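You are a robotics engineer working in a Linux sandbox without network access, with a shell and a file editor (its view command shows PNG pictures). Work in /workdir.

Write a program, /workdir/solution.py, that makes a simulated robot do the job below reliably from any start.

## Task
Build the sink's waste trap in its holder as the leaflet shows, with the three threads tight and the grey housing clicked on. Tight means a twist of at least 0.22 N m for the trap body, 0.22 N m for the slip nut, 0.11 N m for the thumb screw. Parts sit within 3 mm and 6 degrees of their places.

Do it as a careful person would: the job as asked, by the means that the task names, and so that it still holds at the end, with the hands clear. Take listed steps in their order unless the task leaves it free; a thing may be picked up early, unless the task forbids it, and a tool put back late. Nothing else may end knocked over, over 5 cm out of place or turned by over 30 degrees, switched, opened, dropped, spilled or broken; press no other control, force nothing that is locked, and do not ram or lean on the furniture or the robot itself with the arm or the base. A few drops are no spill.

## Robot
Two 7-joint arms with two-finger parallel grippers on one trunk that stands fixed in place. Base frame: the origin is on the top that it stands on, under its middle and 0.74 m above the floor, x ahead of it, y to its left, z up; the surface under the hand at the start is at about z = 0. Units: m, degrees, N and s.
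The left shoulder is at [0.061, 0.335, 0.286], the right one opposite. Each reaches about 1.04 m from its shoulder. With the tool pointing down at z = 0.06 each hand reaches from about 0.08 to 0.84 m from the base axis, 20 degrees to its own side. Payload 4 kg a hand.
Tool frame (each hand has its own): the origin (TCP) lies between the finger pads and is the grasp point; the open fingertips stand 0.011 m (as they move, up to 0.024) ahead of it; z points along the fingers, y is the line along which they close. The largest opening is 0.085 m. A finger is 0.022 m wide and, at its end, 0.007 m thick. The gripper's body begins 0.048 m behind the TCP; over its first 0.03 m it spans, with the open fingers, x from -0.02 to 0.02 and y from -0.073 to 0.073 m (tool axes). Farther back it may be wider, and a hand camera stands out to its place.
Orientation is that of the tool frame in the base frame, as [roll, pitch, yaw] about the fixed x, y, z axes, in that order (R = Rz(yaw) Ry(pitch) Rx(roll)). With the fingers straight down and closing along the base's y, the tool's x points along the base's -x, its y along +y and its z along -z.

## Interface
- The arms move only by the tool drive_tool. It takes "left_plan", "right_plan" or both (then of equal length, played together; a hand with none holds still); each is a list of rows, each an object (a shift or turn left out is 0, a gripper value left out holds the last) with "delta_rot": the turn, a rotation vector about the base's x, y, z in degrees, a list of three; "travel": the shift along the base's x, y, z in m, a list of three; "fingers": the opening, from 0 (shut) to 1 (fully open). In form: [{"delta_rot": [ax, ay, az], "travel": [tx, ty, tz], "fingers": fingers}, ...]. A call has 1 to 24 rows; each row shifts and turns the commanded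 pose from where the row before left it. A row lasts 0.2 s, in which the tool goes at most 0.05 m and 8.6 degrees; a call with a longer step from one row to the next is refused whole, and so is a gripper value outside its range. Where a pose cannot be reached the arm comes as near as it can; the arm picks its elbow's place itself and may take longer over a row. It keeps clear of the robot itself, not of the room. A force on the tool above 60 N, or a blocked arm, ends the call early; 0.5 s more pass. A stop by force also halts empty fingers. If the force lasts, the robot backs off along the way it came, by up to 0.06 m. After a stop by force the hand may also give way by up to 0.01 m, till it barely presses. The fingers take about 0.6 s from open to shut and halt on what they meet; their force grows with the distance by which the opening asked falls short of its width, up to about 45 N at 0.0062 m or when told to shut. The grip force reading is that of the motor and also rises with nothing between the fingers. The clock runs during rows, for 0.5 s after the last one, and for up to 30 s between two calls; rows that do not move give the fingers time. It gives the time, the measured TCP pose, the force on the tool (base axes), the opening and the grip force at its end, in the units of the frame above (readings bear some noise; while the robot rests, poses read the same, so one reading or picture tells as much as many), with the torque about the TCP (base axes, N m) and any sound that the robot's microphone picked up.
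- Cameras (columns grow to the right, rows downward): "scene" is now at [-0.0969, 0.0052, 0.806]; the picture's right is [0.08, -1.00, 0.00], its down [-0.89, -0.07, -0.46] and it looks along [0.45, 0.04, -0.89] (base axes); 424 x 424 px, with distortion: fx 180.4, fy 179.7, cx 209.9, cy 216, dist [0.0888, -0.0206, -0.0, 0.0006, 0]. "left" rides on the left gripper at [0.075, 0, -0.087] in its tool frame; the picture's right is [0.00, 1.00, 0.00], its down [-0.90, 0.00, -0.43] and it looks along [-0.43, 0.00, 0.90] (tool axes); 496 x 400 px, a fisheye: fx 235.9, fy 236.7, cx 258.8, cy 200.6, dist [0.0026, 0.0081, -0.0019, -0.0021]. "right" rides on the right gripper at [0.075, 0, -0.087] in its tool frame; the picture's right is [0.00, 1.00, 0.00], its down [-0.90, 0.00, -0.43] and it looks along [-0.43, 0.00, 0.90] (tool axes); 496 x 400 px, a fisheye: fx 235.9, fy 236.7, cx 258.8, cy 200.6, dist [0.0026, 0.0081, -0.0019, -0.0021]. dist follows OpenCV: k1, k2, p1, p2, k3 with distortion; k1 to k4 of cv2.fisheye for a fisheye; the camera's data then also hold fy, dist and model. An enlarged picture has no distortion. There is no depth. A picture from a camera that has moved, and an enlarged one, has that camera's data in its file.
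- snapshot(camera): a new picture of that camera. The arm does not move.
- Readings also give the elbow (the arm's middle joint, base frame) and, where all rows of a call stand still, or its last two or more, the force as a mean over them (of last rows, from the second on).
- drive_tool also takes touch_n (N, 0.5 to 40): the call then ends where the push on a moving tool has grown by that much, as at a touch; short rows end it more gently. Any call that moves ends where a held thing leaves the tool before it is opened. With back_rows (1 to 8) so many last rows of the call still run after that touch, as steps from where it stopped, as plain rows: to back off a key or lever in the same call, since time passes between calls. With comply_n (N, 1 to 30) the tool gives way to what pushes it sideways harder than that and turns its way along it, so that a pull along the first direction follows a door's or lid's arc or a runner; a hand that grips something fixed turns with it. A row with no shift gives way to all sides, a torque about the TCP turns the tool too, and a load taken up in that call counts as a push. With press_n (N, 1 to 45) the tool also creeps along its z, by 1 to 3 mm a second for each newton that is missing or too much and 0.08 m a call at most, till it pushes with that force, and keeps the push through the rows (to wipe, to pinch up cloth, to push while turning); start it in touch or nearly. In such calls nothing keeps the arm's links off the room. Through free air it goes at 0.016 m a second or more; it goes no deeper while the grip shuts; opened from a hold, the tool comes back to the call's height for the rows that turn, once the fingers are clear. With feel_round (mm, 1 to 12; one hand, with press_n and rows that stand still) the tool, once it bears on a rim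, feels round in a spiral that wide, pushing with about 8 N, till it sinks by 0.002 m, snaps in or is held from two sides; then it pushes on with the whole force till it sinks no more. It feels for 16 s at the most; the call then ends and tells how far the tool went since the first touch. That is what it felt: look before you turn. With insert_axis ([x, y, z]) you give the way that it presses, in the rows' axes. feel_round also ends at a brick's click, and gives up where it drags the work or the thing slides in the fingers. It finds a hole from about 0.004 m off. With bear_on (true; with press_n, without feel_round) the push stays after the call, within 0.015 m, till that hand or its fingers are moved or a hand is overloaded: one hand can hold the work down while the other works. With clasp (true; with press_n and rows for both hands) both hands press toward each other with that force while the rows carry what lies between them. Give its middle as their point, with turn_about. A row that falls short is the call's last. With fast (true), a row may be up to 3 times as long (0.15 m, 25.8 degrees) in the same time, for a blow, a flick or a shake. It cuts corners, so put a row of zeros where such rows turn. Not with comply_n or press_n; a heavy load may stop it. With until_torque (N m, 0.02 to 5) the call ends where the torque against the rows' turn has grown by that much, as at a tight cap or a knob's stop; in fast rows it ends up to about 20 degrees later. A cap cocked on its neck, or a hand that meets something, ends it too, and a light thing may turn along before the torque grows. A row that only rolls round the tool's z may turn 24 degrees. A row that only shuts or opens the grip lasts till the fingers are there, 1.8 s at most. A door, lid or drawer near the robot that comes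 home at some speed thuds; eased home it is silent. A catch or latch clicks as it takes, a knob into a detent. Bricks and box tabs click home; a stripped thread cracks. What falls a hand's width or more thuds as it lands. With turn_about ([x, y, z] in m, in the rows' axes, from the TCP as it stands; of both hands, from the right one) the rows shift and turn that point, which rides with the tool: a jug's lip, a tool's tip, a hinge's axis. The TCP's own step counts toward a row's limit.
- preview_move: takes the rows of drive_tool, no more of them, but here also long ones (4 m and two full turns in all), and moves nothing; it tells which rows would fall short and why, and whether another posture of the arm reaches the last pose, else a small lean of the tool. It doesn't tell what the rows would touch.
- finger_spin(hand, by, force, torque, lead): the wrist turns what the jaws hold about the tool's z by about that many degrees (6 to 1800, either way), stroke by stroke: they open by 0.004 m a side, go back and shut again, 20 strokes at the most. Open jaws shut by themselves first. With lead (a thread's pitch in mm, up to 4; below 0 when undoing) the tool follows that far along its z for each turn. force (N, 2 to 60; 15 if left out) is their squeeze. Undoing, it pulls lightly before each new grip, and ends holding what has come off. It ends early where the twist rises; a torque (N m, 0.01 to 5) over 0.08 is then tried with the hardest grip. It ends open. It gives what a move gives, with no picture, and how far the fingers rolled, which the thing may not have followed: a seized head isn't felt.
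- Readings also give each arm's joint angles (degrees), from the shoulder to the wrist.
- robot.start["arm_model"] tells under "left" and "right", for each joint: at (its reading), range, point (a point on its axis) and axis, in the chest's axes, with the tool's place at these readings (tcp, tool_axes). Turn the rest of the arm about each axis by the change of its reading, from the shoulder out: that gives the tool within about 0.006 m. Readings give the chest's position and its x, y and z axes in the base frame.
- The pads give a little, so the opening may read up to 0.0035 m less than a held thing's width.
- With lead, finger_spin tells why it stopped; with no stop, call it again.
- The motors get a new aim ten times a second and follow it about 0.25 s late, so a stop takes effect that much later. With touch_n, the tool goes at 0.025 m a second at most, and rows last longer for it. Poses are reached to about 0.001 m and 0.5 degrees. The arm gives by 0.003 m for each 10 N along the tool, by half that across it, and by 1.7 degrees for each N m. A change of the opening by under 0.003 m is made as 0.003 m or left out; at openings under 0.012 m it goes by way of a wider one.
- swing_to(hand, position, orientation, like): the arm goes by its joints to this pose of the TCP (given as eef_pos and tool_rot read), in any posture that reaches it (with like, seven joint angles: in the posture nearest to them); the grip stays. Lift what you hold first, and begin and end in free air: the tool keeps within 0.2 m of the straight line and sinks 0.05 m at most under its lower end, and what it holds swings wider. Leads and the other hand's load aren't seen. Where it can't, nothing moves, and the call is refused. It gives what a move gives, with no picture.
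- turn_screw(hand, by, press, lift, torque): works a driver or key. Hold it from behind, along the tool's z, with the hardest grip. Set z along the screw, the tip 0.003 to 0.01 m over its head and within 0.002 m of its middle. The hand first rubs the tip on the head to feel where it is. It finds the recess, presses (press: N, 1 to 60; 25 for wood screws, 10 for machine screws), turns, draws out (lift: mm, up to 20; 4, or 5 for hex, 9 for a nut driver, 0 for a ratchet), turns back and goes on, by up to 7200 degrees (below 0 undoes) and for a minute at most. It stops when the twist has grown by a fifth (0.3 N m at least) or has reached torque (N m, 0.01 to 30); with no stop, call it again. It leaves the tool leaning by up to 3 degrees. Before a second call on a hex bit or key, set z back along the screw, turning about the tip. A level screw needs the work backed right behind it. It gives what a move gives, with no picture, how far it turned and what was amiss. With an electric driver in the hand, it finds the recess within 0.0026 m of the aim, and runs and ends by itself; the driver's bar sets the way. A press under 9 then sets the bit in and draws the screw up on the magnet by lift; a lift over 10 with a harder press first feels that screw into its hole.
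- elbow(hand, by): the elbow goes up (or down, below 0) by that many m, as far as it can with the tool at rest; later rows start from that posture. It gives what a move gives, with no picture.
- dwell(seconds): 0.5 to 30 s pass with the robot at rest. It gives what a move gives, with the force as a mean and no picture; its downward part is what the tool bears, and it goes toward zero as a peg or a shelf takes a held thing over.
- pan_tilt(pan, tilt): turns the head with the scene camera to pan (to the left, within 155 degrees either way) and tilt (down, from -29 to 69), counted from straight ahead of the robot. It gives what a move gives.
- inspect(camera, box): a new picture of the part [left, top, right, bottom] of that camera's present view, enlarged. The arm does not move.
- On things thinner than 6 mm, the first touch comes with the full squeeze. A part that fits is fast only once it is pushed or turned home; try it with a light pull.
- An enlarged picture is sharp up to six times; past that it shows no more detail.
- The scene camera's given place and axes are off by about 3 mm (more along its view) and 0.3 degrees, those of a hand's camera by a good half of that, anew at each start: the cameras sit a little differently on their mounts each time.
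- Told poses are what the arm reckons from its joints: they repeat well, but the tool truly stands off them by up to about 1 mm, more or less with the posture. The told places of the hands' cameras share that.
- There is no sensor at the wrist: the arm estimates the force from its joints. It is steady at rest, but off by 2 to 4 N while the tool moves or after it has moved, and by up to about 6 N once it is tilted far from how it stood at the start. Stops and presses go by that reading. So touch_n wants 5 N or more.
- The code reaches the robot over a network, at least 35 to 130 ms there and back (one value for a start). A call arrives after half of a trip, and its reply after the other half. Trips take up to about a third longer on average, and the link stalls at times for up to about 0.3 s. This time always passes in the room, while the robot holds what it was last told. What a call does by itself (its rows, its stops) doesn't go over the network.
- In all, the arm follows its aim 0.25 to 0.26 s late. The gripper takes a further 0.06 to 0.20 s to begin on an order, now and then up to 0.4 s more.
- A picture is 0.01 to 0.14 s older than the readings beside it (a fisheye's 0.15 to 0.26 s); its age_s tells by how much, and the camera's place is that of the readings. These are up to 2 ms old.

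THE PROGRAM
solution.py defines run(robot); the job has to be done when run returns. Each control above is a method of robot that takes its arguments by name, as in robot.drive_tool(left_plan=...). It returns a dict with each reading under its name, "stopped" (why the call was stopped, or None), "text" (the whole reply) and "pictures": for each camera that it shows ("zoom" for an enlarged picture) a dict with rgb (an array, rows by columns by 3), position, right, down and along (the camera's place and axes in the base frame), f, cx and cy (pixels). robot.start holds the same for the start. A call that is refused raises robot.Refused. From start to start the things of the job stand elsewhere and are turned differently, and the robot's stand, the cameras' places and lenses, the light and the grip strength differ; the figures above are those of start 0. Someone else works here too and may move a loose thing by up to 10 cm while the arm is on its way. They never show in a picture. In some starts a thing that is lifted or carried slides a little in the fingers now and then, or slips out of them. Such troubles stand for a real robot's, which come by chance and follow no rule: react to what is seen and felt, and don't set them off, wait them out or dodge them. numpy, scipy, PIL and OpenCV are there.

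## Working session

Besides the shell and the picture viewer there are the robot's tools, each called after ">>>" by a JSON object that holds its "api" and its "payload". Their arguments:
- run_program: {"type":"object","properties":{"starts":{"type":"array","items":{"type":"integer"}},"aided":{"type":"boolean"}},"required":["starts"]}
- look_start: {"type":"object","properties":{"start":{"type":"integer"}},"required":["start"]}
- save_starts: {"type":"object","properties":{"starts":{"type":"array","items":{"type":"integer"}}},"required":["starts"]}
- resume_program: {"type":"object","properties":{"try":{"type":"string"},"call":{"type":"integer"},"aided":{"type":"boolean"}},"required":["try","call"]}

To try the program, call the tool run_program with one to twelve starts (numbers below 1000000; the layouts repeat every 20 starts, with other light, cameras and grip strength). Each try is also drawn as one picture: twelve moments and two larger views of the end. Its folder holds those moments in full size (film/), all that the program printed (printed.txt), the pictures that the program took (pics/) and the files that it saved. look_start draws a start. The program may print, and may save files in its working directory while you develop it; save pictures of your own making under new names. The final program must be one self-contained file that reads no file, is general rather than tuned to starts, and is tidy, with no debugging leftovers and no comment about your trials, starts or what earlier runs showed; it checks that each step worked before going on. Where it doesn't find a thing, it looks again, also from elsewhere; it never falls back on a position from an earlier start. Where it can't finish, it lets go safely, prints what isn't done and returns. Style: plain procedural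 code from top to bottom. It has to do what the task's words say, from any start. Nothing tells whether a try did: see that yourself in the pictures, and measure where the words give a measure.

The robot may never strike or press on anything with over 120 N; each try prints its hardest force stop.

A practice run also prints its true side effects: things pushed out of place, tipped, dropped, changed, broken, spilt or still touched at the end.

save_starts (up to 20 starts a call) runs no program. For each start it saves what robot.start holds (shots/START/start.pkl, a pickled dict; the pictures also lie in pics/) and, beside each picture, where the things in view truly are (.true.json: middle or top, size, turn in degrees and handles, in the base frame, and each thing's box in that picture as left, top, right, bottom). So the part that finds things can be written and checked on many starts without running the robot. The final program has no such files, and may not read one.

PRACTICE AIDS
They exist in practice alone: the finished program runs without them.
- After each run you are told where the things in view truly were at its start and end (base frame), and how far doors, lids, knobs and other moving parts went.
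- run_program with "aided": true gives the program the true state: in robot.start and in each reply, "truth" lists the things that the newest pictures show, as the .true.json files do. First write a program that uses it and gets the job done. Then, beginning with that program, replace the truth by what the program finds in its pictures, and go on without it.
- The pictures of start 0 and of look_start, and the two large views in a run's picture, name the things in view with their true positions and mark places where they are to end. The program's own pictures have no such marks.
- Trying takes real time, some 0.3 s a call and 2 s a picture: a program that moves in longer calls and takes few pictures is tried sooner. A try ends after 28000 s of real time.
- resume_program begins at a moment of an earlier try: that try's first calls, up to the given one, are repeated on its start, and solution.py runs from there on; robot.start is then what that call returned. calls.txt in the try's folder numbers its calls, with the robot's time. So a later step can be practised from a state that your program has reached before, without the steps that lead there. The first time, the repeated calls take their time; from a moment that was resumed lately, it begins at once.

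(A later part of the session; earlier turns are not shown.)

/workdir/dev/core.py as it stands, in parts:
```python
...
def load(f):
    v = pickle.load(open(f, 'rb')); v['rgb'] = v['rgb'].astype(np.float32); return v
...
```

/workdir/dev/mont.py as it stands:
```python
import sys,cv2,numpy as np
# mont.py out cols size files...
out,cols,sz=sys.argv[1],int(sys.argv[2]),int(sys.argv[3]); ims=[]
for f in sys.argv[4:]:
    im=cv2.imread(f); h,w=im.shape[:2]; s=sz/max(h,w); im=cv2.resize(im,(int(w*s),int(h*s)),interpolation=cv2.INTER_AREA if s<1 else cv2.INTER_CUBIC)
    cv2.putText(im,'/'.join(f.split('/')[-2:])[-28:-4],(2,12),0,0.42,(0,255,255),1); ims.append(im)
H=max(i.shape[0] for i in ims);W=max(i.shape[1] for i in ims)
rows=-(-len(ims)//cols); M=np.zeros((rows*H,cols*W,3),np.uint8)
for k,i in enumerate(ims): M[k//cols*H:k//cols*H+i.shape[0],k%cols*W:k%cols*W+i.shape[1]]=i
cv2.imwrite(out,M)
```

```bash
cd /workdir; cmp solution.py dev/bak/clean_087.py && echo same; ls runs | grep -E "start(8|28|48|68|108|128|208|228|308|408|508|528)$"; tail -150 runs/088_start528/calls.txt | awk '{printf "%s ", $0; if (NR%5==0) print ""}'; ls runs/088_start528/pics | tail -40; cat dev/lib.py; cat dev/log.py | head -120
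```

```text
same
036_start108
041_start8
059_start48
061_start68
071_start228
072_start308
076_start408
083_start508
088_start528
839 2098.7 s drive_tool 840 2100.1 s drive_tool 841 2101.0 s drive_tool 842 2103.0 s drive_tool 843 2106.9 s swing_to 
844 2107.9 s swing_to 845 2109.1 s drive_tool 846 2109.2 s inspect 847 2111.7 s drive_tool 848 2112.9 s drive_tool 
849 2114.0 s drive_tool 850 2114.1 s inspect 851 2117.7 s drive_tool 852 2119.9 s drive_tool 853 2120.8 s drive_tool 
854 2123.0 s drive_tool 855 2123.3 s inspect 856 2133.0 s swing_to 857 2134.2 s drive_tool 858 2134.3 s inspect 
859 2137.0 s swing_to 860 2141.1 s swing_to 861 2144.8 s swing_to 862 2149.2 s swing_to 863 2153.4 s swing_to 
864 2154.6 s drive_tool 865 2154.7 s inspect 866 2160.7 s swing_to 867 2164.9 s swing_to 868 2169.1 s swing_to 
869 2172.9 s swing_to 870 2174.0 s drive_tool 871 2174.1 s snapshot 872 2174.2 s inspect 873 2177.4 s swing_to 
874 2178.6 s drive_tool 875 2178.7 s inspect 876 2181.5 s swing_to 877 2185.5 s swing_to 878 2189.4 s swing_to 
879 2193.8 s swing_to 880 2198.1 s swing_to 881 2199.2 s drive_tool 882 2199.3 s inspect 883 2205.4 s swing_to 
884 2209.7 s swing_to 885 2213.6 s swing_to 886 2217.8 s swing_to 887 2218.9 s drive_tool 888 2219.0 s snapshot 
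889 2219.1 s inspect 890 2222.3 s swing_to 891 2223.6 s drive_tool 892 2223.6 s inspect 893 2226.4 s swing_to 
894 2230.4 s swing_to 895 2234.6 s swing_to 896 2238.9 s swing_to 897 2243.2 s swing_to 898 2244.3 s drive_tool 
899 2244.4 s inspect 900 2250.7 s swing_to 901 2254.9 s swing_to 902 2258.8 s swing_to 903 2263.0 s swing_to 
904 2264.2 s drive_tool 905 2264.2 s snapshot 906 2264.3 s inspect 907 2267.4 s swing_to 908 2268.6 s drive_tool 
909 2268.7 s inspect 910 2271.5 s swing_to 911 2275.5 s swing_to 912 2279.3 s swing_to 913 2283.6 s swing_to 
914 2287.9 s swing_to 915 2289.1 s drive_tool 916 2289.1 s inspect 917 2295.3 s swing_to 918 2299.6 s swing_to 
919 2303.5 s swing_to 920 2307.3 s swing_to 921 2308.7 s drive_tool 922 2308.8 s snapshot 923 2308.9 s inspect 
924 2312.0 s swing_to 925 2313.2 s drive_tool 926 2313.3 s inspect 927 2316.1 s swing_to 928 2320.2 s swing_to 
929 2323.9 s swing_to 930 2328.2 s swing_to 931 2332.5 s swing_to 932 2333.7 s drive_tool 933 2333.7 s inspect 
934 2339.8 s swing_to 935 2344.0 s swing_to 936 2347.9 s swing_to 937 2351.7 s swing_to 938 2352.9 s drive_tool 
939 2353.0 s snapshot 940 2353.1 s inspect 941 2356.4 s swing_to 942 2357.6 s drive_tool 943 2357.7 s inspect 
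944 2360.5 s swing_to 945 2364.5 s swing_to 946 2368.6 s swing_to 947 2369.8 s swing_to 948 2374.1 s swing_to 
949 2378.4 s swing_to 950 2379.6 s drive_tool 951 2379.6 s inspect 952 2385.6 s swing_to 953 2389.9 s swing_to 
954 2393.8 s swing_to 955 2397.6 s swing_to 956 2398.8 s drive_tool 957 2398.8 s snapshot 958 2398.9 s inspect 
959 2402.0 s swing_to 960 2403.2 s drive_tool 961 2403.3 s inspect 962 2406.0 s swing_to 963 2410.0 s swing_to 
964 2411.2 s drive_tool 965 2411.3 s inspect 966 2416.9 s swing_to 967 2418.1 s drive_tool 968 2418.2 s snapshot 
969 2418.2 s inspect 970 2421.3 s swing_to 971 2422.7 s drive_tool 972 2422.8 s inspect 973 2425.5 s swing_to 
974 2429.5 s swing_to 975 2433.7 s swing_to 976 2438.0 s swing_to 977 2442.2 s swing_to 978 2443.4 s drive_tool 
979 2443.5 s inspect 980 2449.5 s swing_to 981 2453.7 s swing_to 982 2457.7 s swing_to 983 2461.4 s swing_to 
984 2462.6 s drive_tool 985 2462.7 s snapshot 986 2462.7 s inspect 987 2466.8 s swing_to 988 2470.7 s swing_to 
910_zoom.json
910_zoom.png
915_zoom.json
915_zoom.png
918_zoom.json
918_zoom.png
926_zoom.json
926_zoom.png
932_left.json
932_left.png
933_zoom.json
933_zoom.png
936_zoom.json
936_zoom.png
943_zoom.json
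943_zoom.png
949_left.json
949_left.png
950_zoom.json
950_zoom.png
953_zoom.json
953_zoom.png
960_zoom.json
960_zoom.png
967_left.json
967_left.png
968_zoom.json
968_zoom.png
971_zoom.json
971_zoom.png
978_zoom.json
978_zoom.png
984_left.json
984_left.png
985_zoom.json
985_zoom.png
988_zoom.json
988_zoom.png
995_zoom.json
995_zoom.png
import sys, glob, pickle, os, time
os.chdir('/tmp')
src = ''.join(open(f).read() for f in sorted(glob.glob('/workdir/dev/p[0-9].py')))
exec(compile(src, 'prog', 'exec'))
np.set_printoptions(precision=4, suppress=True, linewidth=200)
_l = open('/workdir/dev/log.py').read()
exec(_l[_l.index('TN = '):_l.index('L = {')]); L = {}
exec(_l[_l.index('def mm('):_l.index('def tr(')]); exec(_l[_l.index('def restore('):_l.index('_run = run')])
def rundir(k): return glob.glob(f'/workdir/runs/{k}*')[0]
def load_job(k, n=0):
    fs = sorted(glob.glob(rundir(k) + '/job_*.pkl')); f = [f for f in fs if int(os.path.basename(f)[4:8]) <= n] or fs[:1]
    return restore(f[-1])
def load_view(f):
    v = pickle.load(open(f, 'rb')); v['rgb'] = cv2.imdecode(v.pop('png'), 1)[:, :, ::-1].astype(np.float32)
    v['tones'] = tones(cv2.GaussianBlur(v['rgb'], (0, 0), 1.0)) - v['table']; return v
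def overlay(view, items, scale=1):
    im = cv2.resize(np.ascontiguousarray(view['rgb'][:, :, ::-1]).astype(np.uint8), None, fx=scale, fy=scale, interpolation=cv2.INTER_CUBIC)
    for name, pose, others, boxes in items:
        p, w = visible_edges(view, name, pose, others, 2 * MM)
        for u in (project(view, apply(pose, p)) + .5) * scale - .5: cv2.circle(im, tuple(int(round(x * 8)) for x in u), 6, (0, 255, 0), -1, cv2.LINE_AA, 3)
    return im
import json
def load_pic(k, tag, camera):
    f = glob.glob(rundir(k) + f'/pics/{tag}_*.json')[0]
    p = json.load(open(f)); p['rgb'] = cv2.imread(f[:-4] + 'png')[:, :, ::-1]
    return view_of(p, camera)


# ======== development logging
import pickle, time, os, traceback
np.set_printoptions(precision=4, suppress=True, linewidth=200)
TN = {'cup':'trap cup','seal':'cup seal','tube':'dip tube','pipe':'inlet pipe','washer':'pipe washer','gasket':'waste gasket','strainer':'waste strainer','body':'trap body','nut':'slip nut','housing':'waste housing','screw':'thumb screw','block':'screw block'}
L = {'n': 0, 'truth': {}, 'file': None, 'depth': 0, 'cpu': time.process_time(), 'k': 0}
def log(*a):
    if L['file'] is None: L['file'] = open('log.txt', 'w')
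    print(f"{L['n']:4d} {job['now'].get('t', 0):7.1f} " + '  ' * L['depth'] + ' '.join(str(x) for x in a), file=L['file'], flush=True)
def mm(v): return '[' + ' '.join(f'{x * 1000:.1f}' for x in v) + ']'
def ps(p): return f"{mm(p[:3, 3])} tilt {angle_between(p[:3, 2], Z):.1f} yaw {heading(p[:3, 0]):.0f}"
def tr(name, pose=None):
    t = L['truth'].get(TN.get(name))
    if not t or t[0] < L['n']: return ''
    t = t[1]
    d = '' if pose is None else ' err ' + mm(middle_of(name, pose) - t['centre'])
    return f"| TRUE {mm(t['centre'])} tilt {t['tilt']} yaw {t['yaw']} z {mm(t['foot_top_z'])}{d}"
_act = act
def act(name, **arguments):
    cpu = time.process_time() - L['cpu']
    if L['n'] > 1250 or time.time() - L.setdefault('t0', time.time()) > 3000: raise RuntimeError('too long')
    try: r = _act(name, **arguments)
    except Setback as e:
        log('REFUSED', name, e); raise
    L['n'] += 1; L['cpu'] = time.process_time()
    for t in r.get('truth') or []: L['truth'][t['name']] = (L['n'], t)
    hand = arguments.get('hand') or ('left' if 'left_plan' in arguments else 'right' if 'right_plan' in arguments else None)
    opts = {k: (np.round(v, 3).tolist() if isinstance(v, list) else v) for k, v in arguments.items() if k not in ('left_plan', 'right_plan', 'hand', 'position', 'orientation', 'like')}
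    rows = arguments.get('left_plan') or arguments.get('right_plan')
    s = f". {name[:6]} {(hand or '-')[0]} " + (f"{len(rows)}r " if rows else '') + (f"f={rows[0]['fingers'] * 85:.1f} " if rows and 'fingers' in rows[0] else '') + (str(opts) if opts else '')
    if hand: s += f" -> {mm(r[hand + '_eef_pos'])} F{np.round(r[hand + '_wrist_force'], 1)} w{r[hand + '_gripper_width'] * 1000:.1f} j7 {r[hand + '_joint angles'][6]:.0f}"
    if r.get('stopped'): s += f" STOP {r['stopped']}"
    if r.get('heard'): s += f" HEARD {r['heard']}"
    extra = [l for l in r.get('text', '').split('\n') if l and not l.startswith(('t:', 'left', 'right', 'chest', 'head', 'stopped', 'heard'))]
    if name in ('finger_spin',) or 'feel_round' in arguments or 'until_torque' in arguments: s += f" M{r[hand + '_moment']} {extra}"
    if cpu > 1.5: s += f' cpu {cpu:.1f}'
    log(s)
    return r
def picture(tag, view, items):
    L['k'] += 1
    name = f"v{L['n']:04d}_{tag}"
    im = np.ascontiguousarray(view['rgb'][:, :, ::-1]).astype(np.uint8)
    meta = {k: x for k, x in view.items() if isinstance(k, str) and k not in ('rgb', 'tones', *SHADES)}
    meta.update(png=cv2.imencode('.png', im)[1], items=items, table=job['lens'][view['camera']]['table'], tool=tool_of(view['camera']), width=width_of(view['camera']), truth={k: t for k, (n, t) in L['truth'].items() if n == L['n']}, poses=dict(job['poses']), built=list(job['built']))
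    pickle.dump(meta, open(name + '.pkl', 'wb'))
    for n, pose, others in items:
        p, w = visible_edges(view, n, pose, others, 2.5 * MM)
        for u in project(view, apply(pose, p)): cv2.circle(im, tuple(int(round(x * 8)) for x in u), 7, (0, 255, 0), -1, cv2.LINE_AA, 3)
    cv2.putText(im, name, (4, 16), 0, 0.55, (0, 0, 255), 2)
    cv2.imwrite(name + '.jpg', im)
_best_fit = best_fit
def best_fit(views, name, starts, shifts, freedoms, others=(), possible=lambda p: True):
    q, pose = _best_fit(views, name, starts, shifts, freedoms, others, possible)
    if not L.get('held'):
        log(f'fit{len(views)} {name} q={q:.2f}', ps(pose), tr(name, pose))
        for k, view in enumerate(views): picture(name + ['', '_b'][k], view, [(name, pose, others)])
    return q, pose
_has_colour = has_colour
def has_colour(view, name, pose, others=()):
    if name not in RINGS: return True
    points = apply(pose, skin_points(view, name, pose))
    points = points[unhidden(points, view['pose'][:3, 3], others, view['boxes'])]
    L.setdefault('col', []).append(round(float(sample(likeness(view, COLOURS[name]), project(view, points)).mean()), 2) if len(points) > 3 else -1)
    return _has_colour(view, name, pose, others)
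_fit_held = fit_held
def fit_held(view, grip):
    before = tool_of(grip['hand']) @ grip['held']
    pose = before
    try:
        L['held'] = True; pose = _fit_held(view, grip)
        q = refine([view], grip['name'], pose, slides(Z), (), 0.5)[0]
        log(f"held {grip['name']} q={q:.2f}", ps(pose), 'moved', mm(pose[:3, 3] - before[:3, 3]), tr(grip['name'], pose))
        return pose
    finally:
        L['held'] = False; picture('held_' + grip['name'], view, [(grip['name'], pose, ())])
def traced(fn, show=lambda *a: '', result=lambda r: ''):
    def wrapper(*a, **k):
        log(f'> {fn.__name__}', show(*a))
        L['depth'] += 1; L['col'] = []
        try: r = fn(*a, **k)
        except Setback as e:
            log(f'!! {fn.__name__}: {e}', L['col'][:30] or ''); raise
        finally: L['depth'] -= 1
        if result(r): log(f'< {fn.__name__}', result(r), ('colour ' + str(L['col'][:30])) if L['col'] and fn.__name__.startswith('look') else '')
        return r
    return wrapper
def gs(g): return f"{g['name']} {g['hand']} lean {lean_of(g['held']):.0f} w {g['width'] * 1000:.1f} room {g['room'] * 1000:.1f}"
def strs(*a): return ' '.join(gs(x) if isinstance(x, dict) and 'held' in x else x if isinstance(x, str) else '' for x in a)
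for _n in 'study search survey look_where_left look_down get_bearings pick_up put_down regrip withdraw line_up find_hexagon set_in press_down grip_in_trap hold_housing release_housing tighten click_housing leave_off let_go stand_over_trap'.split():
    if _n in globals(): globals()[_n] = traced(globals()[_n], strs)
look_at = traced(look_at, strs, ps); look_in_trap = traced(look_in_trap, strs, ps)
calibrate = traced(calibrate, strs, lambda r: ps(r) + ' mounts ' + ' '.join(mm(job['mount'][h][:3, 3]) + str(Rotation.from_matrix(job['mount'][h][:3, :3]).as_rotvec(degrees=True).round(2)) for h in HANDS))
plan_set_in = traced(plan_set_in, strs, lambda r: f'room {r[0] * 1000:.1f} ' + (ps(r[1]) if r[1] is not None else ''))
lower = traced(lower, strs, lambda r: f'{r * 1000:.1f}')
_travel = travel
def travel(hand, joints, pose=None):
    grip = job['load'].get(hand); salt, *drops = open('/workdir/dev/inject.txt').read().split()
    if grip and grip['name'] in drops and grip['name'] not in job.setdefault('dropped', set()):
        rng = np.random.default_rng([int(salt), ORDER.index(grip['name']), int(1e3 * job['poses']['holder'][0, 3]), int(1e3 * (1 + job['poses']['holder'][1, 3]))])
        share, early = rng.uniform(0.05, 0.95), rng.random() < 0.4
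        if early or near_axis(forward(hand, joints)[2][:3, 3], 0.05):
            job['dropped'].add(grip['name']); park(other(hand))
            way = [joints_of(hand), *find_way(hand, joints, tool_balls(hand), obstacles())]
            ends = np.cumsum([np.abs(b - a).max() + 1 for a, b in zip(way, way[1:])]); k = int(np.searchsorted(ends, share * ends[-1]))
            for stop in way[1:k + 1]: swing_along(hand, stop)
            swing_along(hand, way[k + 1] + (way[k] - way[k + 1]) * (ends[k] - share * ends[-1]) / (ends[k] - (ends[k - 1] if k else 0)))
            log('DROP', grip['name'], ps(tool_of(hand) @ grip['held']))
            v = rng.normal(0, 0.008, 3) * [1, 1, 0]
            drive(hand, [{'fingers': min(1, (grip['width'] + 0.014) / 0.085), 'travel': v.tolist()}] + [{'travel': v.tolist()}] + [{}] * 3); squeeze(grip)
            raise Setback('injected drop')
    return _travel(hand, joints, pose)
_identify = identify
def identify(view):
    before = set(job['poses']); _identify(view)
    for n in job['poses']:
        if n not in before: log('found', n, ps(job['poses'][n]))
    log('missing', missing())
_install = traced(install, strs)
def slim(v): return {k: x for k, x in v.items() if isinstance(k, str)} if isinstance(v, dict) else v
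```

```bash
cd /workdir; sed -n 640,1260p solution.py
```

```text
                        (19.2, 12.1), (15, 3), (3.5, 3)], faint=(0, 3))],
    'screw': [solid([(0, 0), (2, 0), (3, 1.3), (2.9, 16), (6.5, 16.5), (6.4, 26), (10, 27.8), (10.1, 40.1),
                     (9.15, 41), (0, 41)])],
}
STRAIGHT_EDGES = {
    'holder': polygon_edges([about_z(30 + 60 * k) @ [21.4, 0, 23] for k in range(6)]),
    'block': polygon_edges([(-18, -18, 22), (18, -18, 22), (18, 18, 22), (-18, 18, 22)]),
    'block from aside': polygon_edges([about_z(90 * k) @ [17.72, 17.72, 22] for k in range(4)])
    + [MM * np.array([(x, y, 1), (x, y, 21)]) for x in (-17.85, 17.85) for y in (-17.85, 17.85)],
}
SOLIDS.update({'block from aside': SOLIDS['block'], 'outlet': SOLIDS['body'][1:]})
# Edges that tell the ends of a lying tube apart: its two upper lugs, or the rim of the pipe's grey band.
LUG = ((16, 22), (20.7, 37), (24, 37), (24, 40.3), (16, 40.3))
END_MARKS = {
    'tube': [edge for yaw in (135, -135) for side in (-1.5, 1.5)
             for edge in polygon_edges([about_z(yaw) @ [r, side, z] for r, z in LUG])],
    'pipe': polygon_edges([about_z(yaw) @ [16.05, 0, 78] for yaw in range(130, 231, 10)])[:-1],
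}
FOOTPRINTS = {
    'holder': MM * np.array([(0, 0, 30, 23), (0, 0, 43, 12), (0, 56, 15, 8), (0, -56, 15, 8)]
                            + [(x, y, 17, 12) for x in (-29, 29) for y in (-29, 29)]),
    'block': MM * np.array([(x, y, 11, 22) for x in (-9, 9) for y in (-9, 9)]),
}

ORDER = ('cup', 'seal', 'tube', 'body', 'pipe', 'washer', 'nut', 'housing', 'gasket', 'strainer', 'screw')
RINGS = ('seal', 'washer', 'gasket')

RAIL = 0.009
SLANTS = {'tube': (87,), 'housing': (75,), 'screw': (90, 75), 'strainer': ()}
YAWS = {'holder': range(-20, 40, 10), 'block': range(-30, 60, 15), 'body': range(0, 360, 20)}

# Tones against the table's (brightness, redness, yellowness), and how far they may stray.
SHADES = {'white': ((0.35, -0.14, -0.22), (0.3, 0.07, 0.1)), 'grey': ((-0.3, -0.18, -0.3), (0.3, 0.08, 0.12)),
          'steel': ((0.2, -0.16, -0.28), (0.5, 0.08, 0.12)), 'black': ((-1.0, -0.06, -0.18), (0.35, 0.1, 0.15)),
          'red': ((-0.45, 0.65, -0.12), (0.35, 0.22, 0.15)), 'blue': ((-0.35, -0.5, -0.76), (0.35, 0.16, 0.22)),
          'brown': ((-0.25, 0.12, 0.03), (0.3, 0.05, 0.08))}
COLOURS = {'holder': 'grey', 'block': 'brown', 'cup': 'white', 'seal': 'black', 'tube': 'grey', 'body': 'white',
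           'pipe': 'white', 'washer': 'red', 'nut': 'white', 'housing': 'grey', 'gasket': 'blue',
           'strainer': 'steel', 'screw': 'steel'}
LEAST_SHARE = {'seal': 0.07, 'washer': 0.07, 'gasket': 0.07, 'body': 0.35, 'screw': 0.12, 'pipe': 0.08, 'cup': 0.1}
USUAL_MATCH = {'holder': 0.48, 'block': 0.38, 'cup': 0.5, 'seal': 0.6, 'tube': 0.4, 'body': 0.55, 'pipe': 0.46,
               'washer': 0.5, 'nut': 0.6, 'housing': 0.42, 'gasket': 0.6, 'strainer': 0.6, 'screw': 0.3}

# Where the fingers take a part, in mm: its diameter there, the height of the fingertips in a grip
# from above, the height of a leaning grip, and the shoulder that such a grip must clear.
GRIPS = {'cup': (56.5, 20, 34, 0), 'tube': (32, 43.5, 53, 42.5), 'body': (40.3, 63.5, 72, 62.5),
         'pipe': (32, 58, 70, 0), 'nut': (50, 4, 13, 0), 'housing': (57.8, 24, 39, 0),
         'strainer': (58.8, 2.5, 10.5, 0), 'screw': (20.2, 26, 35, 0)}


def radius_of(name):
    return SOLIDS[name][0]['corners'][:, 0].max()


def height_of(name):
    return SOLIDS[name][0]['corners'][:, 1].max()


def middle_of(name, pose):
    return apply(pose, height_of(name) / 2 * Z)


def rim_points(name, pose):
    rims = [apply(body['pose'], ring_points(r, z, 24)[0]) for body in SOLIDS[name] for r, z in body['corners']]
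    return apply(pose, np.vstack(rims))


def outer_sides(body):
    """The rising sides of a solid's profile, as (radius, bottom, top)."""
    ends = zip(body['corners'], np.roll(body['corners'], -1, 0))
    return [(max(r0, r1), z0, z1) for (r0, z0), (r1, z1) in ends if z1 - z0 > 0.9 * MM]


def solid_balls(body, pose):
    balls = []
    for radius, bottom, top in outer_sides(body):
        size = min(radius, 5 * MM)
        inset = min(size, (top - bottom) / 2)
        for z in np.linspace(bottom + inset, top - inset, int((top - bottom) / 0.013) + 1):
            rim = ring_points(radius - size, z, int(radius / (2.2 * MM)) + 1)[0]
            balls.append(np.c_[apply(pose @ body['pose'], rim), np.full(len(rim), size)])
    return np.vstack(balls)


def part_balls(name, pose):
    """A part as balls (x, y, z, radius) under its skin."""
    return np.vstack([solid_balls(body, pose) for body in SOLIDS[name]])


def part_posts(name, pose):
    """A part as upright cylinders (x, y, radius, bottom, top)."""
    if name in FOOTPRINTS:
        return np.array([(*apply(pose, [x, y, 0])[:2], radius, 0, top) for x, y, radius, top in FOOTPRINTS[name]])
    posts = []
    for body in SOLIDS[name]:
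        place = pose @ body['pose']
        if abs(place[2, 2]) > 0.98:
            for radius, bottom, top in outer_sides(body):
                ends = apply(place, [bottom * Z, top * Z])
                posts.append((*ends.mean(0)[:2], radius, *np.sort(ends[:, 2])))
        else:
            posts += [(x, y, radius, z - radius, z + radius) for x, y, z, radius in solid_balls(body, pose)]
    return np.array(posts)


# ---------------------------------------------------------------- planning

PARKED = np.array([-75.0, 10, 0, 95, 0, 75, 0])
ROOMY = 0.025
APPROACH = 0.075
SCREW_IN_BLOCK = 0.006


def obstacles(*without):
    parts = [part_posts(name, pose) for name, pose in job['poses'].items() if name not in without]
    return np.vstack([fixed_posts(), job['clutter'], job['rail'], *parts])


def parked_balls(hand):
    return np.vstack([arm_balls(hand, PARKED), placed(forward(hand, PARKED)[2], gripper_balls(0.085)[:3])])


def posture(hand, poses, balls, posts, near=None):
    """The room along these neighbouring tool poses and the joints at the first, in the best posture."""
    best = -1.0, None
    idle = body_balls(other(hand)) if job['steadying'] == other(hand) else parked_balls(other(hand))
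    for swivel in (0, 25, -25, 50, -50):
        chain = [solve_arm(hand, poses[0], swivel, near)]
        for pose in poses[1:]:
            chain.append(None if chain[-1] is None else solve_arm(hand, pose, swivel, chain[-1]))
        if chain[-1] is None or np.abs(np.diff(chain, axis=0)).max(initial=0) > 50:
            continue
        room = min(ROOMY, *[arm_gap(hand, joints, balls, posts, idle) for joints in chain])
        spare = min((JOINT_LIMITS - np.abs(chain)).min(), 15)
        score = room * (1 - abs(swivel) / 150) * (0.5 + spare / 30) if room > 0 else room
        if score > best[0]:
            best = score, chain[0]
        if score > ROOMY * 0.8:
            break
    return best


def room_at(hand, joints, balls, posts, idle):
    ends = placed(forward(hand, joints)[2], balls)
    return min(arm_gap(hand, joints, balls, posts, idle), (ends[:, 2] - ends[:, 3]).min())


def way_room(start, end, room_of, grace=0.02):
    """The least room on a swing from one posture to another; near its ends, less is needed by grace."""
    span, room = np.abs(end - start).max(), ROOMY
    for share in np.linspace(0, 1, int(span / (4 if grace else 1.5)) + 3):
        room = min(room, room_of(start + share * (end - start)) + max(0, grace - 0.002 * span * min(share, 1 - share)))
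        if room < 0:
            break
    return room


def raised(hand, joints, balls, posts):
    """Postures above this one, with the tool as it is or else pointing down."""
    tool = forward(hand, joints)[2]
    level = aligning(tool[:3, 2], -Z) @ tool[:3, :3]
    out = unit((tool[:3, 3] - shoulder(hand)) * [1, 1, 0])
    for height in (0.14, 0.22, 0.32, 0.42):
        place = tool[:3, 3] + max(height - tool[2, 3], 0.03) * Z
        for pose in (frame(place, tool[:3, :3]), frame(place, level), frame(place + 0.08 * out, level)):
            room, higher = posture(hand, [pose], balls, posts, joints)
            if room > 0 and np.abs(higher - joints).max() < 70:
                yield higher
                break


def held_high(goal):
    return np.array([0.0, 5, 0, 75, 0, 85, goal[6]])


def detours(hand, goal):
    """No posture on the way at first, then one with the hand held high, then others like it."""
    yield []
    if hand in job['load']:
        facing = heading(forward(hand, goal)[2][:3, 3] - shoulder(hand)) * joint_signs(hand)[0]
        yield [np.r_[facing, held_high(goal)[1:]]]
    yield [held_high(goal)]
    for _ in range(16):
        yield [np.clip(held_high(goal) + job['chance'].uniform(-1, 1, 7) * [70, 15, 0, 25, 60, 25, 90], -160, 160)]


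def winding_way(hand, start, goal, room_of):
    """A way out of tight places, found by growing random branches from both of its ends until they meet."""
    def spare(joints):
        x, _, z = forward(hand, joints)[2][:3, 3]
        wanted = least + 0.25 * MM * min(norm(joints - start), norm(joints - goal))
        return min(room_of(joints) - min(wanted, 0.02), x + 0.25, 0.55 - z)

    def clear(a, b):
        return spare(b) > 0 and way_room(a, b, spare, 0) > 0

    def nearest(branches, joints):
        return min(branches, key=lambda branch: norm(branch[-1] - joints))

    least = min(6 * MM, 0.7 * room_of(start), 0.7 * room_of(goal))
    corners, trees = np.array([start, goal, held_high(goal)]), ([[start]], [[goal]])
    low, high = np.clip([corners.min(0) - 35, corners.max(0) + 35], 3 - JOINT_LIMITS, JOINT_LIMITS - 3)
    for count in range(3000 if least > 2.5 * MM else 0):
        aim = job['chance'].uniform(low, high)
        branch = nearest(trees[count % 2], aim)
        branch = [*branch, branch[-1] + unit(aim - branch[-1]) * job['chance'].uniform(8, 60)]
        if clear(*branch[-2:]):
            trees[count % 2].append(branch)
            met = nearest(trees[1 - count % 2], branch[-1])
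            if clear(met[-1], branch[-1]):
                return shortened(met + branch[::-1] if count % 2 else branch + met[::-1], clear)
    raise Setback('there is no clear way for the arm')


def shortened(way, clear):
    """The stops after the first that cannot be left out of a way."""
    if len(way) < 2:
        return []
    stop = next((k for k in range(len(way) - 1, 1, -1) if clear(way[0], way[k])), 1)
    return [way[stop], *shortened(way[stop:], clear)]


def whim():
    """A small random bonus for a choice, which grows with each setback so that another one gets its turn."""
    return job['setbacks'] * 2 * MM * job['chance'].random()


def find_way(hand, goal, balls, posts):
    """Postures that lead to the goal with room to spare, over as low a way as will do."""
    def room_of(joints):
        return room_at(hand, joints, balls, posts, idle)

    start, idle = joints_of(hand), body_balls(other(hand))[::2]
    firsts, lasts = [[end, *raised(hand, end, balls, posts)] for end in (start, goal)]
    rooms, best = {}, (-1.0, None)
    for count, middle in enumerate(detours(hand, goal)):
        if count > 1 and best[0] > 0.008:
            break
        for i, k in sorted(np.ndindex(len(firsts), len(lasts)), key=lambda pair: (max(pair), sum(pair))):
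            way = [start, *[firsts[i]] * (i > 0), *middle, *[lasts[k]] * (k > 0), goal]
            room = ROOMY
            for a, b in zip(way, way[1:]):
                key = a.tobytes(), b.tobytes()
                if key not in rooms:
                    rooms[key] = way_room(a, b, room_of)
                room = min(room, rooms[key])
                if room <= best[0]:
                    break
            if room >= 0.02:
                return way[1:]
            best = max(best, (room, way[1:]), key=first)
    return best[1] if best[0] > 3 * MM else winding_way(hand, start, goal, room_of)


def swing_along(hand, goal, pose=None):
    """Swings in pieces that are short enough for the tool to follow the way that was checked."""
    start = joints_of(hand)
    places = np.array([forward(hand, joints)[2][:3, 3] for joints in np.linspace(start, goal, 9)])
    bulge = np.linalg.norm(places - np.linspace(places[0], places[-1], 9), axis=1).max()
    if bulge < 0.12 and places[:, 2].min() > places[[0, -1], 2].min() - 0.025 and swing(hand, goal, pose):
        return
    if np.abs(goal - start).max() > 12:
        swing_along(hand, (start + goal) / 2)
        swing_along(hand, goal, pose)
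    elif move(hand, forward(hand, goal)[2] if pose is None else pose):
        raise Setback('the arm was stopped on its way')


def tool_balls(hand):
    """The gripper and what it holds, in the tool's frame."""
    grip = job['load'].get(hand)
    return np.vstack([gripper_balls(width_of(hand))] + ([part_balls(grip['name'], grip['held'])] if grip else []))


def travel(hand, joints, pose=None):
    if joints is not PARKED and not job['steadying']:
        park(other(hand))
    way = find_way(hand, joints, tool_balls(hand), obstacles())
    for stop in way[:-1]:
        swing_along(hand, stop)
    swing_along(hand, joints, pose)
    if joints is not PARKED:
        drive(hand, [{}] * 3)


def park(hand):
    if norm(tool_of(hand)[:3, 3] - forward(hand, PARKED)[2][:3, 3]) > 0.02:
        travel(hand, PARKED)


def attitude_of(pose):
    """Whether a part stands (0), lies (90) or is upside down (180)."""
    return 90 * round(angle_between(pose[:3, 2], Z) / 90)


def opening_for(width):
    return width + (11 * MM if width < 0.01 else 18 * MM)


def pinch(point, width, axes, beyond=8 * MM, floor=0.0):
    """The tool's pose with its fingertips that far beyond a point, but clear of the floor under it."""
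    tool = frame(point + (beyond - tip_reach(width)) * axes[:, 2], axes)
    lowest = apply(tool, tip_reach(width) * Z)[2] - 11 * MM * abs(axes[2, 0])
    return shifted(tool, max(0, floor + 2 * MM - lowest) * Z)


def wall_point(name, pose, axes):
    """The underside of a ring's wall on the side of the tool's y."""
    out = unit(axes[:, 1] - (axes[:, 1] @ pose[:3, 2]) * pose[:3, 2])
    return pose[:3, 3] + SOLIDS[name][0]['corners'][:, 0].mean() * out


def high_side(name, pose):
    """The greatest height of a part's lower rim."""
    return pose[2, 3] + radius_of(name) * norm(pose[:2, 2])


def ring_grips(name, pose, pitch):
    """The pinches on a ring's wall, each as deep as what lies under it allows; on the trap, only at its high side."""
    wall, posts = np.ptp(SOLIDS[name][0]['corners'][:, 0]), obstacles(name)
    for axes in (downward(yaw, pitch) for yaw in range(0, 360, 15)):
        point = wall_point(name, pose, axes)
        under = (np.hypot(*(posts[:, :2] - point[:2]).T) < posts[:, 2] + 8 * MM) & (posts[:, 4] < point[2] + 3 * MM)
        depth = np.clip(point[2] - posts[under, 4].max(initial=0), 0, 3.5 * MM) + 0.7 * MM
        tips = point + (8 * MM * abs(axes[2, 0]) - depth) * Z
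        if not in_trap(name) or point[2] > high_side(name, pose) - 1.5 * MM:
            yield frame(tips - tip_reach(wall) * axes[:, 2], axes), wall


def edge_grips(name, pose, pitch):
    """The pinches from above on a ring that stands on its edge."""
    axis = pose[:3, 2]
    top = middle_of(name, pose) + (radius_of(name) - 2 * MM) * unit(Z - axis[2] * axis)
    for side in (90, -90):
        yield pinch(top, height_of(name), downward(heading(axis) + side, pitch), 6 * MM), height_of(name)


def boss_grips(name, pose, pitch):
    """The grips on the boss of a strainer that is upside down, with the fingertips' corners just over its flange."""
    width = 2 * SOLIDS[name][0]['corners'][2, 0]
    for axes in (downward(yaw, pitch) for yaw in range(0, 360, 15)):
        tips = apply(pose, 7.8 * MM * Z) + 11 * MM * np.sign(axes[2, 0].round(2)) * axes[:, 0]
        yield frame(tips - tip_reach(width) * axes[:, 2], axes), width


def grips_on(name, pose, pitch):
    """The grips on a part with the tool leaning by pitch, as (tool pose, width)."""
    if name in RINGS:
        yield from (edge_grips if attitude_of(pose) == 90 else ring_grips)(name, pose, pitch)
        return
    if name == 'strainer' and attitude_of(pose) == 180:
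        yield from boss_grips(name, pose, pitch)
        return
    width, deep, height, ledge = np.array(GRIPS[name]) * MM
    axis, lying, lowest = pose[:3, 2], attitude_of(pose) == 90, rim_points(name, pose)[:, 2].min()
    floor = lowest + 2 * MM if lying and lowest > 6 * MM else 0.0
    for yaw in heading(axis) + np.array([0, 180]) if lying else range(0, 360, 15):
        axes = downward(yaw, pitch)
        along = axis @ axes
        if abs(along[1]) > 0.1:
            continue
        if along[2] < -0.99:
            yield pinch(apply(pose, deep * Z), width, axes, 0), width
        elif along[2] < 0.25 or not lying:
            clear = ledge + 11 * MM * abs(along[0]) + 8 * MM * max(0, -along[2])
            yield pinch(apply(pose, max(height, clear) * Z), width, axes, floor=floor), width
        if lying and abs(pitch) <= 25 and name == 'body':
            yield pinch(apply(pose @ OUTLET, 0.049 * Z), 0.031, downward(yaw + 90, pitch)), 0.031
            if along[2] > -0.05:
                yield pinch(apply(pose, 0.006 * Z), 0.057, axes), 0.057
        elif lying and abs(pitch) <= 25 and height_of(name) < 0.065:
            yield pinch(middle_of(name, pose), height_of(name), downward(yaw + 90, pitch), floor=floor), height_of(name)


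def backed(tool, by=APPROACH):
    """The pose from which the hand comes in: back along the fingers, and mostly up."""
    return shifted(tool, by * unit(Z - tool[:3, 2]))


def well_backed(name, pose, tool):
    """Whether a ring is pinched where the rail or the table backs it, so that it cannot be squeezed out downward."""
    point = wall_point(name, pose, tool[:3, :3])
    return point[2] < 2 * MM or bool((np.linalg.norm(job['rail'][:, :2] - point[:2], axis=1) < 9 * MM).any())


def grip_options(name, pose, pitches, around_it, hands=HANDS, wanted=lambda held: True):
    """The grips that can be reached, the best first; pitches are listed from the most welcome on."""
    options = []
    for rank, pitch in enumerate(pitches):
        for tool, width in [*grips_on(name, pose, pitch), *(grips_on(name, pose, -pitch) if pitch else ())]:
            posts, bonus = around_it, -0.005 * rank
            if name in RINGS:
                posts = posts[posts[:, 4] > wall_point(name, pose, tool[:3, :3])[2] + 3 * MM]
                bonus += 0.008 * well_backed(name, pose, tool)
            balls, held = gripper_balls(opening_for(width)), inverse(tool) @ pose
            way_in = [backed(tool), backed(tool, APPROACH / 2), tool]
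            lifted = np.vstack([part_balls(name, way @ held) for way in way_in[:2]])
            gap = min(gap_to_posts(placed(tool, balls), posts), gap_to_posts(lifted, fixed_posts()))
            for hand in hands if wanted(held) and gap >= 0 else ():
                room, joints = posture(hand, way_in, balls, posts, joints_of(hand))
                stretch = norm((pose[:3, 3] - shoulder(hand))[:2])
                if room > 1.5 * MM:
                    merit = min(room, 0.018) + 0.1 * room + bonus + whim()
                    merit -= 0.01 * abs(stretch - 0.35) + 1e-5 * abs(joints[6] - 90)
                    options.append({'name': name, 'hand': hand, 'held': held, 'width': width, 'joints': joints,
                                    'room': room, 'merit': merit})
        if any(option['room'] > 0.015 for option in options):
            break
    return sorted(options, key=lambda option: -option['merit'])


def lean_of(held):
    """The angle between a held part's axis and the way back along the tool."""
    return angle_between(held[:3, 2], -Z)


def end_on(name, held):
    """Whether the hand's camera looks along a held screw, whose small head then tells neither tilt nor distance."""
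    return name == 'screw' and angle_between(held[:3, 3] - CAMERA_MOUNT, -held[:3, 2]) < 20


def direct_grips(name, pose, posts, hands=HANDS):
    """The grips with which a part can go into the trap."""
    return [] if attitude_of(pose) else grip_options(name, pose, (0, 15), posts, hands)


def righting_grips(name, pose, posts):
    """The grips with which a part can be stood upright, or laid on its side if it is upside down."""
    if attitude_of(pose) == 180:
        return grip_options(name, pose, (45, 55), posts)
    pitches = (45, 35, 25, 55) if attitude_of(pose) else (0, 15, 30, 45, 60)
    return grip_options(name, pose, pitches, posts, wanted=lambda held: lean_of(held) < 70 and not end_on(name, held))


def shifting_grips(name, pose, posts):
    """The grips with which a part can only be laid down elsewhere."""
    pitches = {0: (), 90: (0, 12, 25), 180: (0, 15)}[attitude_of(pose)]
    return grip_options(name, pose, pitches, posts)


def site_posts():
    """The room that the finished trap needs, with the circle that its outlet sweeps."""
    x, y, _ = job['poses']['holder'][:3, 3]
    return np.array([(x, y, 0.03, 0, 0.225), (x, y, 0.066, 0.082, 0.122)])


def free_spots(near, posts):
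    """Places in front of the robot where a part could be put down, the best first: roomy, and far from bystanders."""
    def room_to(things):
        things = things[things[:, 0] < 0.62]
        return (np.hypot(spots[:, :1] - things[:, 0], spots[:, 1:2] - things[:, 1]) - things[:, 2]).min(1, initial=1)

    spots = np.array([(x, y, 0.0) for x in np.arange(0.17, 0.5, 0.02) for y in np.arange(-0.35, 0.56, 0.02)])
    room = room_to(posts)
    merit = np.minimum(room, 0.09) + 0.3 * np.minimum(room_to(job['bystanders']), 0.18)
    merit += [3 * whim() - 0.05 * norm(spot - near) for spot in spots]
    chosen = []
    for k in np.argsort(-merit):
        if room[k] > 0.04 and all(norm(spots[k] - spot) > 0.07 for spot in chosen):
            chosen.append(spots[k])
    return chosen[:8]


def put_down_option(grip, targets, posts, rise=0.04, enough=0.8 * ROOMY):
    """The roomiest of these poses for a part that is held this way, as (room, pose, joints above it)."""
    hand, opened = grip['hand'], gripper_balls(opening_for(grip['width']))
    balls = np.vstack([opened, part_balls(grip['name'], grip['held'])])
    best = -1.0, None, None
    for target in targets:
        tool = target @ inverse(grip['held'])
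        if tool[2, 2] > -0.3 or gap_to_posts(placed(tool, balls), posts) <= best[0]:
            continue
        room, joints = posture(hand, [shifted(tool, rise * Z), tool], balls, posts, joints_of(hand))
        room = min(room, posture(hand, [tool, backed(tool)], opened, posts)[0])
        if room > best[0]:
            best = room, target, joints
        if room > enough:
            break
    return best


def on_table(name, axes, spot):
    """The pose in which a part that is turned this way touches the table at a spot."""
    pose = frame(spot - height_of(name) / 2 * axes[:, 2], axes)
    return shifted(pose, -rim_points(name, pose)[:, 2].min() * Z)


def best_attitude(grip):
    """How far from upright a part that is held this way is best set down."""
    name, lean = grip['name'], lean_of(grip['held'])
    if name in RINGS and abs(grip['held'][1, 2]) > 0.6:
        # A ring that is held by its faces is set down aslant, so that it tips over.
        return 50
    if 115 < lean < 155:
        # The nut would topple right over if it were set down aslant.
        return 90 if name == 'nut' else 75
    return 0 if lean < 74 else 90 if lean < 155 else 180


def plan_put_down(grip, near, attitude=None):
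    """Where a held part can be put: upright if the grip allows, the screw in its block, or else as it goes."""
    name, back = grip['name'], unit(-grip['held'][2, :3] * [1, 1, 0])
    attitude = attitude or best_attitude(grip)
    turned = [about_z(yaw) @ turn(np.cross(back, Z), attitude) for yaw in range(0, 360, 30)]
    if name == 'screw' and attitude == 0:
        block = job['poses'].get('block')
        targets = [] if block is None else [frame(block[:3, 3] + SCREW_IN_BLOCK * Z, axes) for axes in turned]
        return put_down_option(grip, targets, obstacles(name, 'block'), 0.05)
    posts = np.vstack([obstacles(name), site_posts()])
    targets = (on_table(name, axes, spot) for spot in free_spots(near, posts) for axes in turned)
    if attitude == 90:
        targets = (target for target in targets if easy_to_right(name, target, posts))
    return put_down_option(grip, targets, posts)


def easy_to_right(name, pose, posts):
    grips = [grip for grip in righting_grips(name, pose, posts) if grip['room'] > 0.012]
    return any(plan_put_down(grip, pose[:3, 3])[0] > 0.01 for grip in from_both_sides(grips, 1))


def from_both_sides(grips, count):
    """The best grips with the camera toward the part's top, and the best with it toward its foot."""
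    sides = [[grip for grip in grips if (grip['held'][0, 2] > 0) == side][:count] for side in (True, False)]
    return sorted(sum(sides, []), key=lambda grip: -grip['merit'])


def plan_regrip(name, posts):
    """The grip by which a part is best brought nearer to standing free; None if there is none."""
    pose, best = job['poses'][name], (2 * MM, None)
    for grips in (righting_grips, shifting_grips):
        for grip in from_both_sides(grips(name, pose, posts), 4):
            if grip['room'] > best[0] + 3 * MM * bool(best[1]):
                room = min(grip['room'], plan_put_down(grip, pose[:3, 3])[0])
                best = max(best, (room, dict(grip, room=room)), key=first)
        if best[0] > 6 * MM:
            break
    return best[1]


def ease_of(name, posts):
    """The room that the best way of taking a part has among these obstacles."""
    grips = direct_grips(name, job['poses'][name], posts)[:1] or [plan_regrip(name, posts)]
    return grips[0]['room'] if grips[0] else 0.0


def shut_in(name):
    """Whether the growing trap would hit a loose part or keep the hands from it."""
    pose, earlier = job['poses'][name], ORDER[:ORDER.index(name) + 1]
    if name in RINGS or norm((pose[:3, 3] - job['poses']['holder'][:3, 3])[:2]) > 0.22:
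        return False
    if gap_to_posts(part_balls(name, pose), site_posts()) < 6 * MM:
        return True
    later = ease_of(name, np.vstack([obstacles(*earlier), site_posts()]))
    return later < 6 * MM and ease_of(name, obstacles(name)) > later + MM


# ---------------------------------------------------------------- finding things

CELL = 1.25 * MM
TALLEST = 0.15
LOOKOUTS = ((0.14, 0.55), (0.2, 0.02), (0.36, 0.28), (0.38, -0.12), (0.2, -0.3), (0.06, 0.17), (0.06, -0.17),
            (0.45, 0.55), (0.45, -0.45), (0.12, -0.58), (0.58, 0.1))


def top_view(views, low, high, cell=CELL):
    """Pictures from one place, redrawn as a camera there would see the table if it looked straight down."""
    eye = views[-1]['pose'][:3, 3]
    xs, ys = np.arange(high[0], low[0], -cell), np.arange(high[1], low[1], -cell)
    table = np.dstack([*np.meshgrid(xs, ys, indexing='ij'), np.zeros((len(xs), len(ys)))])
    total, weight = np.zeros(table.shape, np.float32), np.zeros(table.shape[:2], np.float32)
    for view in views:
        pixels = project(view, table).astype(np.float32)
        inset = np.minimum(pixels, np.array(view['rgb'].shape[1::-1]) - 1 - pixels).min(2)
        share = np.clip(inset, 0, 20) * (view['f'][0] / 500) ** 4
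        total += cv2.remap(view['rgb'], pixels, None, cv2.INTER_CUBIC) * share[..., None]
        weight += share
    return {'pose': frame(eye, np.c_[-Y, -X, -Z]), 'f': np.full(2, eye[2] / cell), 'model': None, 'dist': None,
            'middle': (high - eye[:2])[::-1] / cell, 'rgb': np.clip(total / (weight[..., None] + 1e-9), 0, 255),
            'shown': weight > 0, 'sharp': weight > 5, 'table': table, 'cell': cell, 'boxes': ()}


def tones(rgb):
    """Brightness, redness and yellowness, all as logarithms."""
    r, g, b = np.moveaxis(np.log(rgb + 6), -1, 0)
    return np.stack([(r + g + b) / 3, r - g, g - b], -1)


def against_table(view):
    """The view's tones less those of the bare table, which are fitted as a smooth surface."""
    tone = tones(cv2.GaussianBlur(view['rgb'], (0, 0), 0.8))
    coarse, shown = tone[::8, ::8], view['shown'][::8, ::8]
    x, y, _ = np.moveaxis(view['table'][::8, ::8], -1, 0)
    wood = shown & (coarse[..., 1] > 0.03) & (coarse[..., 2] > 0.12) & (x > 0) & (x < 0.42)
    table = usual = np.median(coarse[wood], 0)
    x, y = x - x[wood].mean(), y - y[wood].mean()
    terms = np.dstack([x ** 0, x, y, x * x, x * y, y * y]).reshape(-1, 6)
    for _ in range(4):
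        miss = (coarse - table) / (0.3, 0.05, 0.08)
        weighted = terms.T * (np.exp(-(miss ** 2).sum(2)) * shown).ravel()
        normal = weighted @ terms + np.diag([0, 1, 1, 3, 3, 3]) * 3
        factors = np.linalg.solve(normal, weighted @ (coarse - usual).reshape(-1, 3))
        table = usual + (terms @ factors).reshape(coarse.shape)
    return tone - cv2.resize(table.astype(np.float32), tone.shape[1::-1])


def disc(view, radius):
    return cv2.getStructuringElement(cv2.MORPH_ELLIPSE, (2 * round(radius / view['cell']) + 1,) * 2)


def shadow_of(view, balls):
    """The part of a top view that these balls cover."""
    cover = np.zeros(view['shown'].shape, np.uint8)
    balls = balls[view['pose'][2, 3] - balls[:, 2] > 2.5 * balls[:, 3]]
    for ball, pixel in zip(balls, project(view, balls[:, :3])):
        radius = ball[3] / MM * pixels_per_mm(view, ball[:3]) * 1.15
        cv2.circle(cover, pixel.round().astype(int).tolist(), int(radius) + 1, 1, -1)
    return cover.astype(bool)


def post_balls(posts):
    rods = [rod((x, y, bottom), (x, y, top), radius) for x, y, radius, bottom, top in posts]
```

```bash
cd /workdir/runs/088_start528/pics; python3 ../../../dev/mont.py /tmp/m1.png 3 420 978_zoom.png 984_left.png 985_zoom.png 988_zoom.png 995_zoom.png 000_scene.png 2>&1 | tail -2; ls | head -30; python3 -c "
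import json
for k in ['978_zoom','984_left','985_zoom','988_zoom','995_zoom']:
    d=json.load(open(k+'.json')); print(k,d['position'],d['along'],d['f'])
"
```

```text
000_left.json
000_left.png
000_right.json
000_right.png
000_scene.json
000_scene.png
008_scene.json
008_scene.png
009_zoom.json
009_zoom.png
010_zoom.json
010_zoom.png
011_zoom.json
011_zoom.png
012_zoom.json
012_zoom.png
013_zoom.json
013_zoom.png
014_zoom.json
014_zoom.png
015_zoom.json
015_zoom.png
016_zoom.json
016_zoom.png
023_zoom.json
023_zoom.png
026_zoom.json
026_zoom.png
033_zoom.json
033_zoom.png
978_zoom [0.0725, 0.1491, 0.2399] [0.0051, -0.4313, -0.9022] 1160.9
984_left [0.0932, 0.0691, 0.4204] [0.4345, -0.0047, -0.9007] 235.9
985_zoom [0.0932, 0.0691, 0.4204] [0.4344, -0.0047, -0.9007] 359.2
988_zoom [0.0734, 0.0686, 0.241] [0.4322, 0.0011, -0.9018] 909.4
995_zoom [0.0724, 0.1492, 0.2402] [0.0032, -0.4344, -0.9007] 1171.4
```

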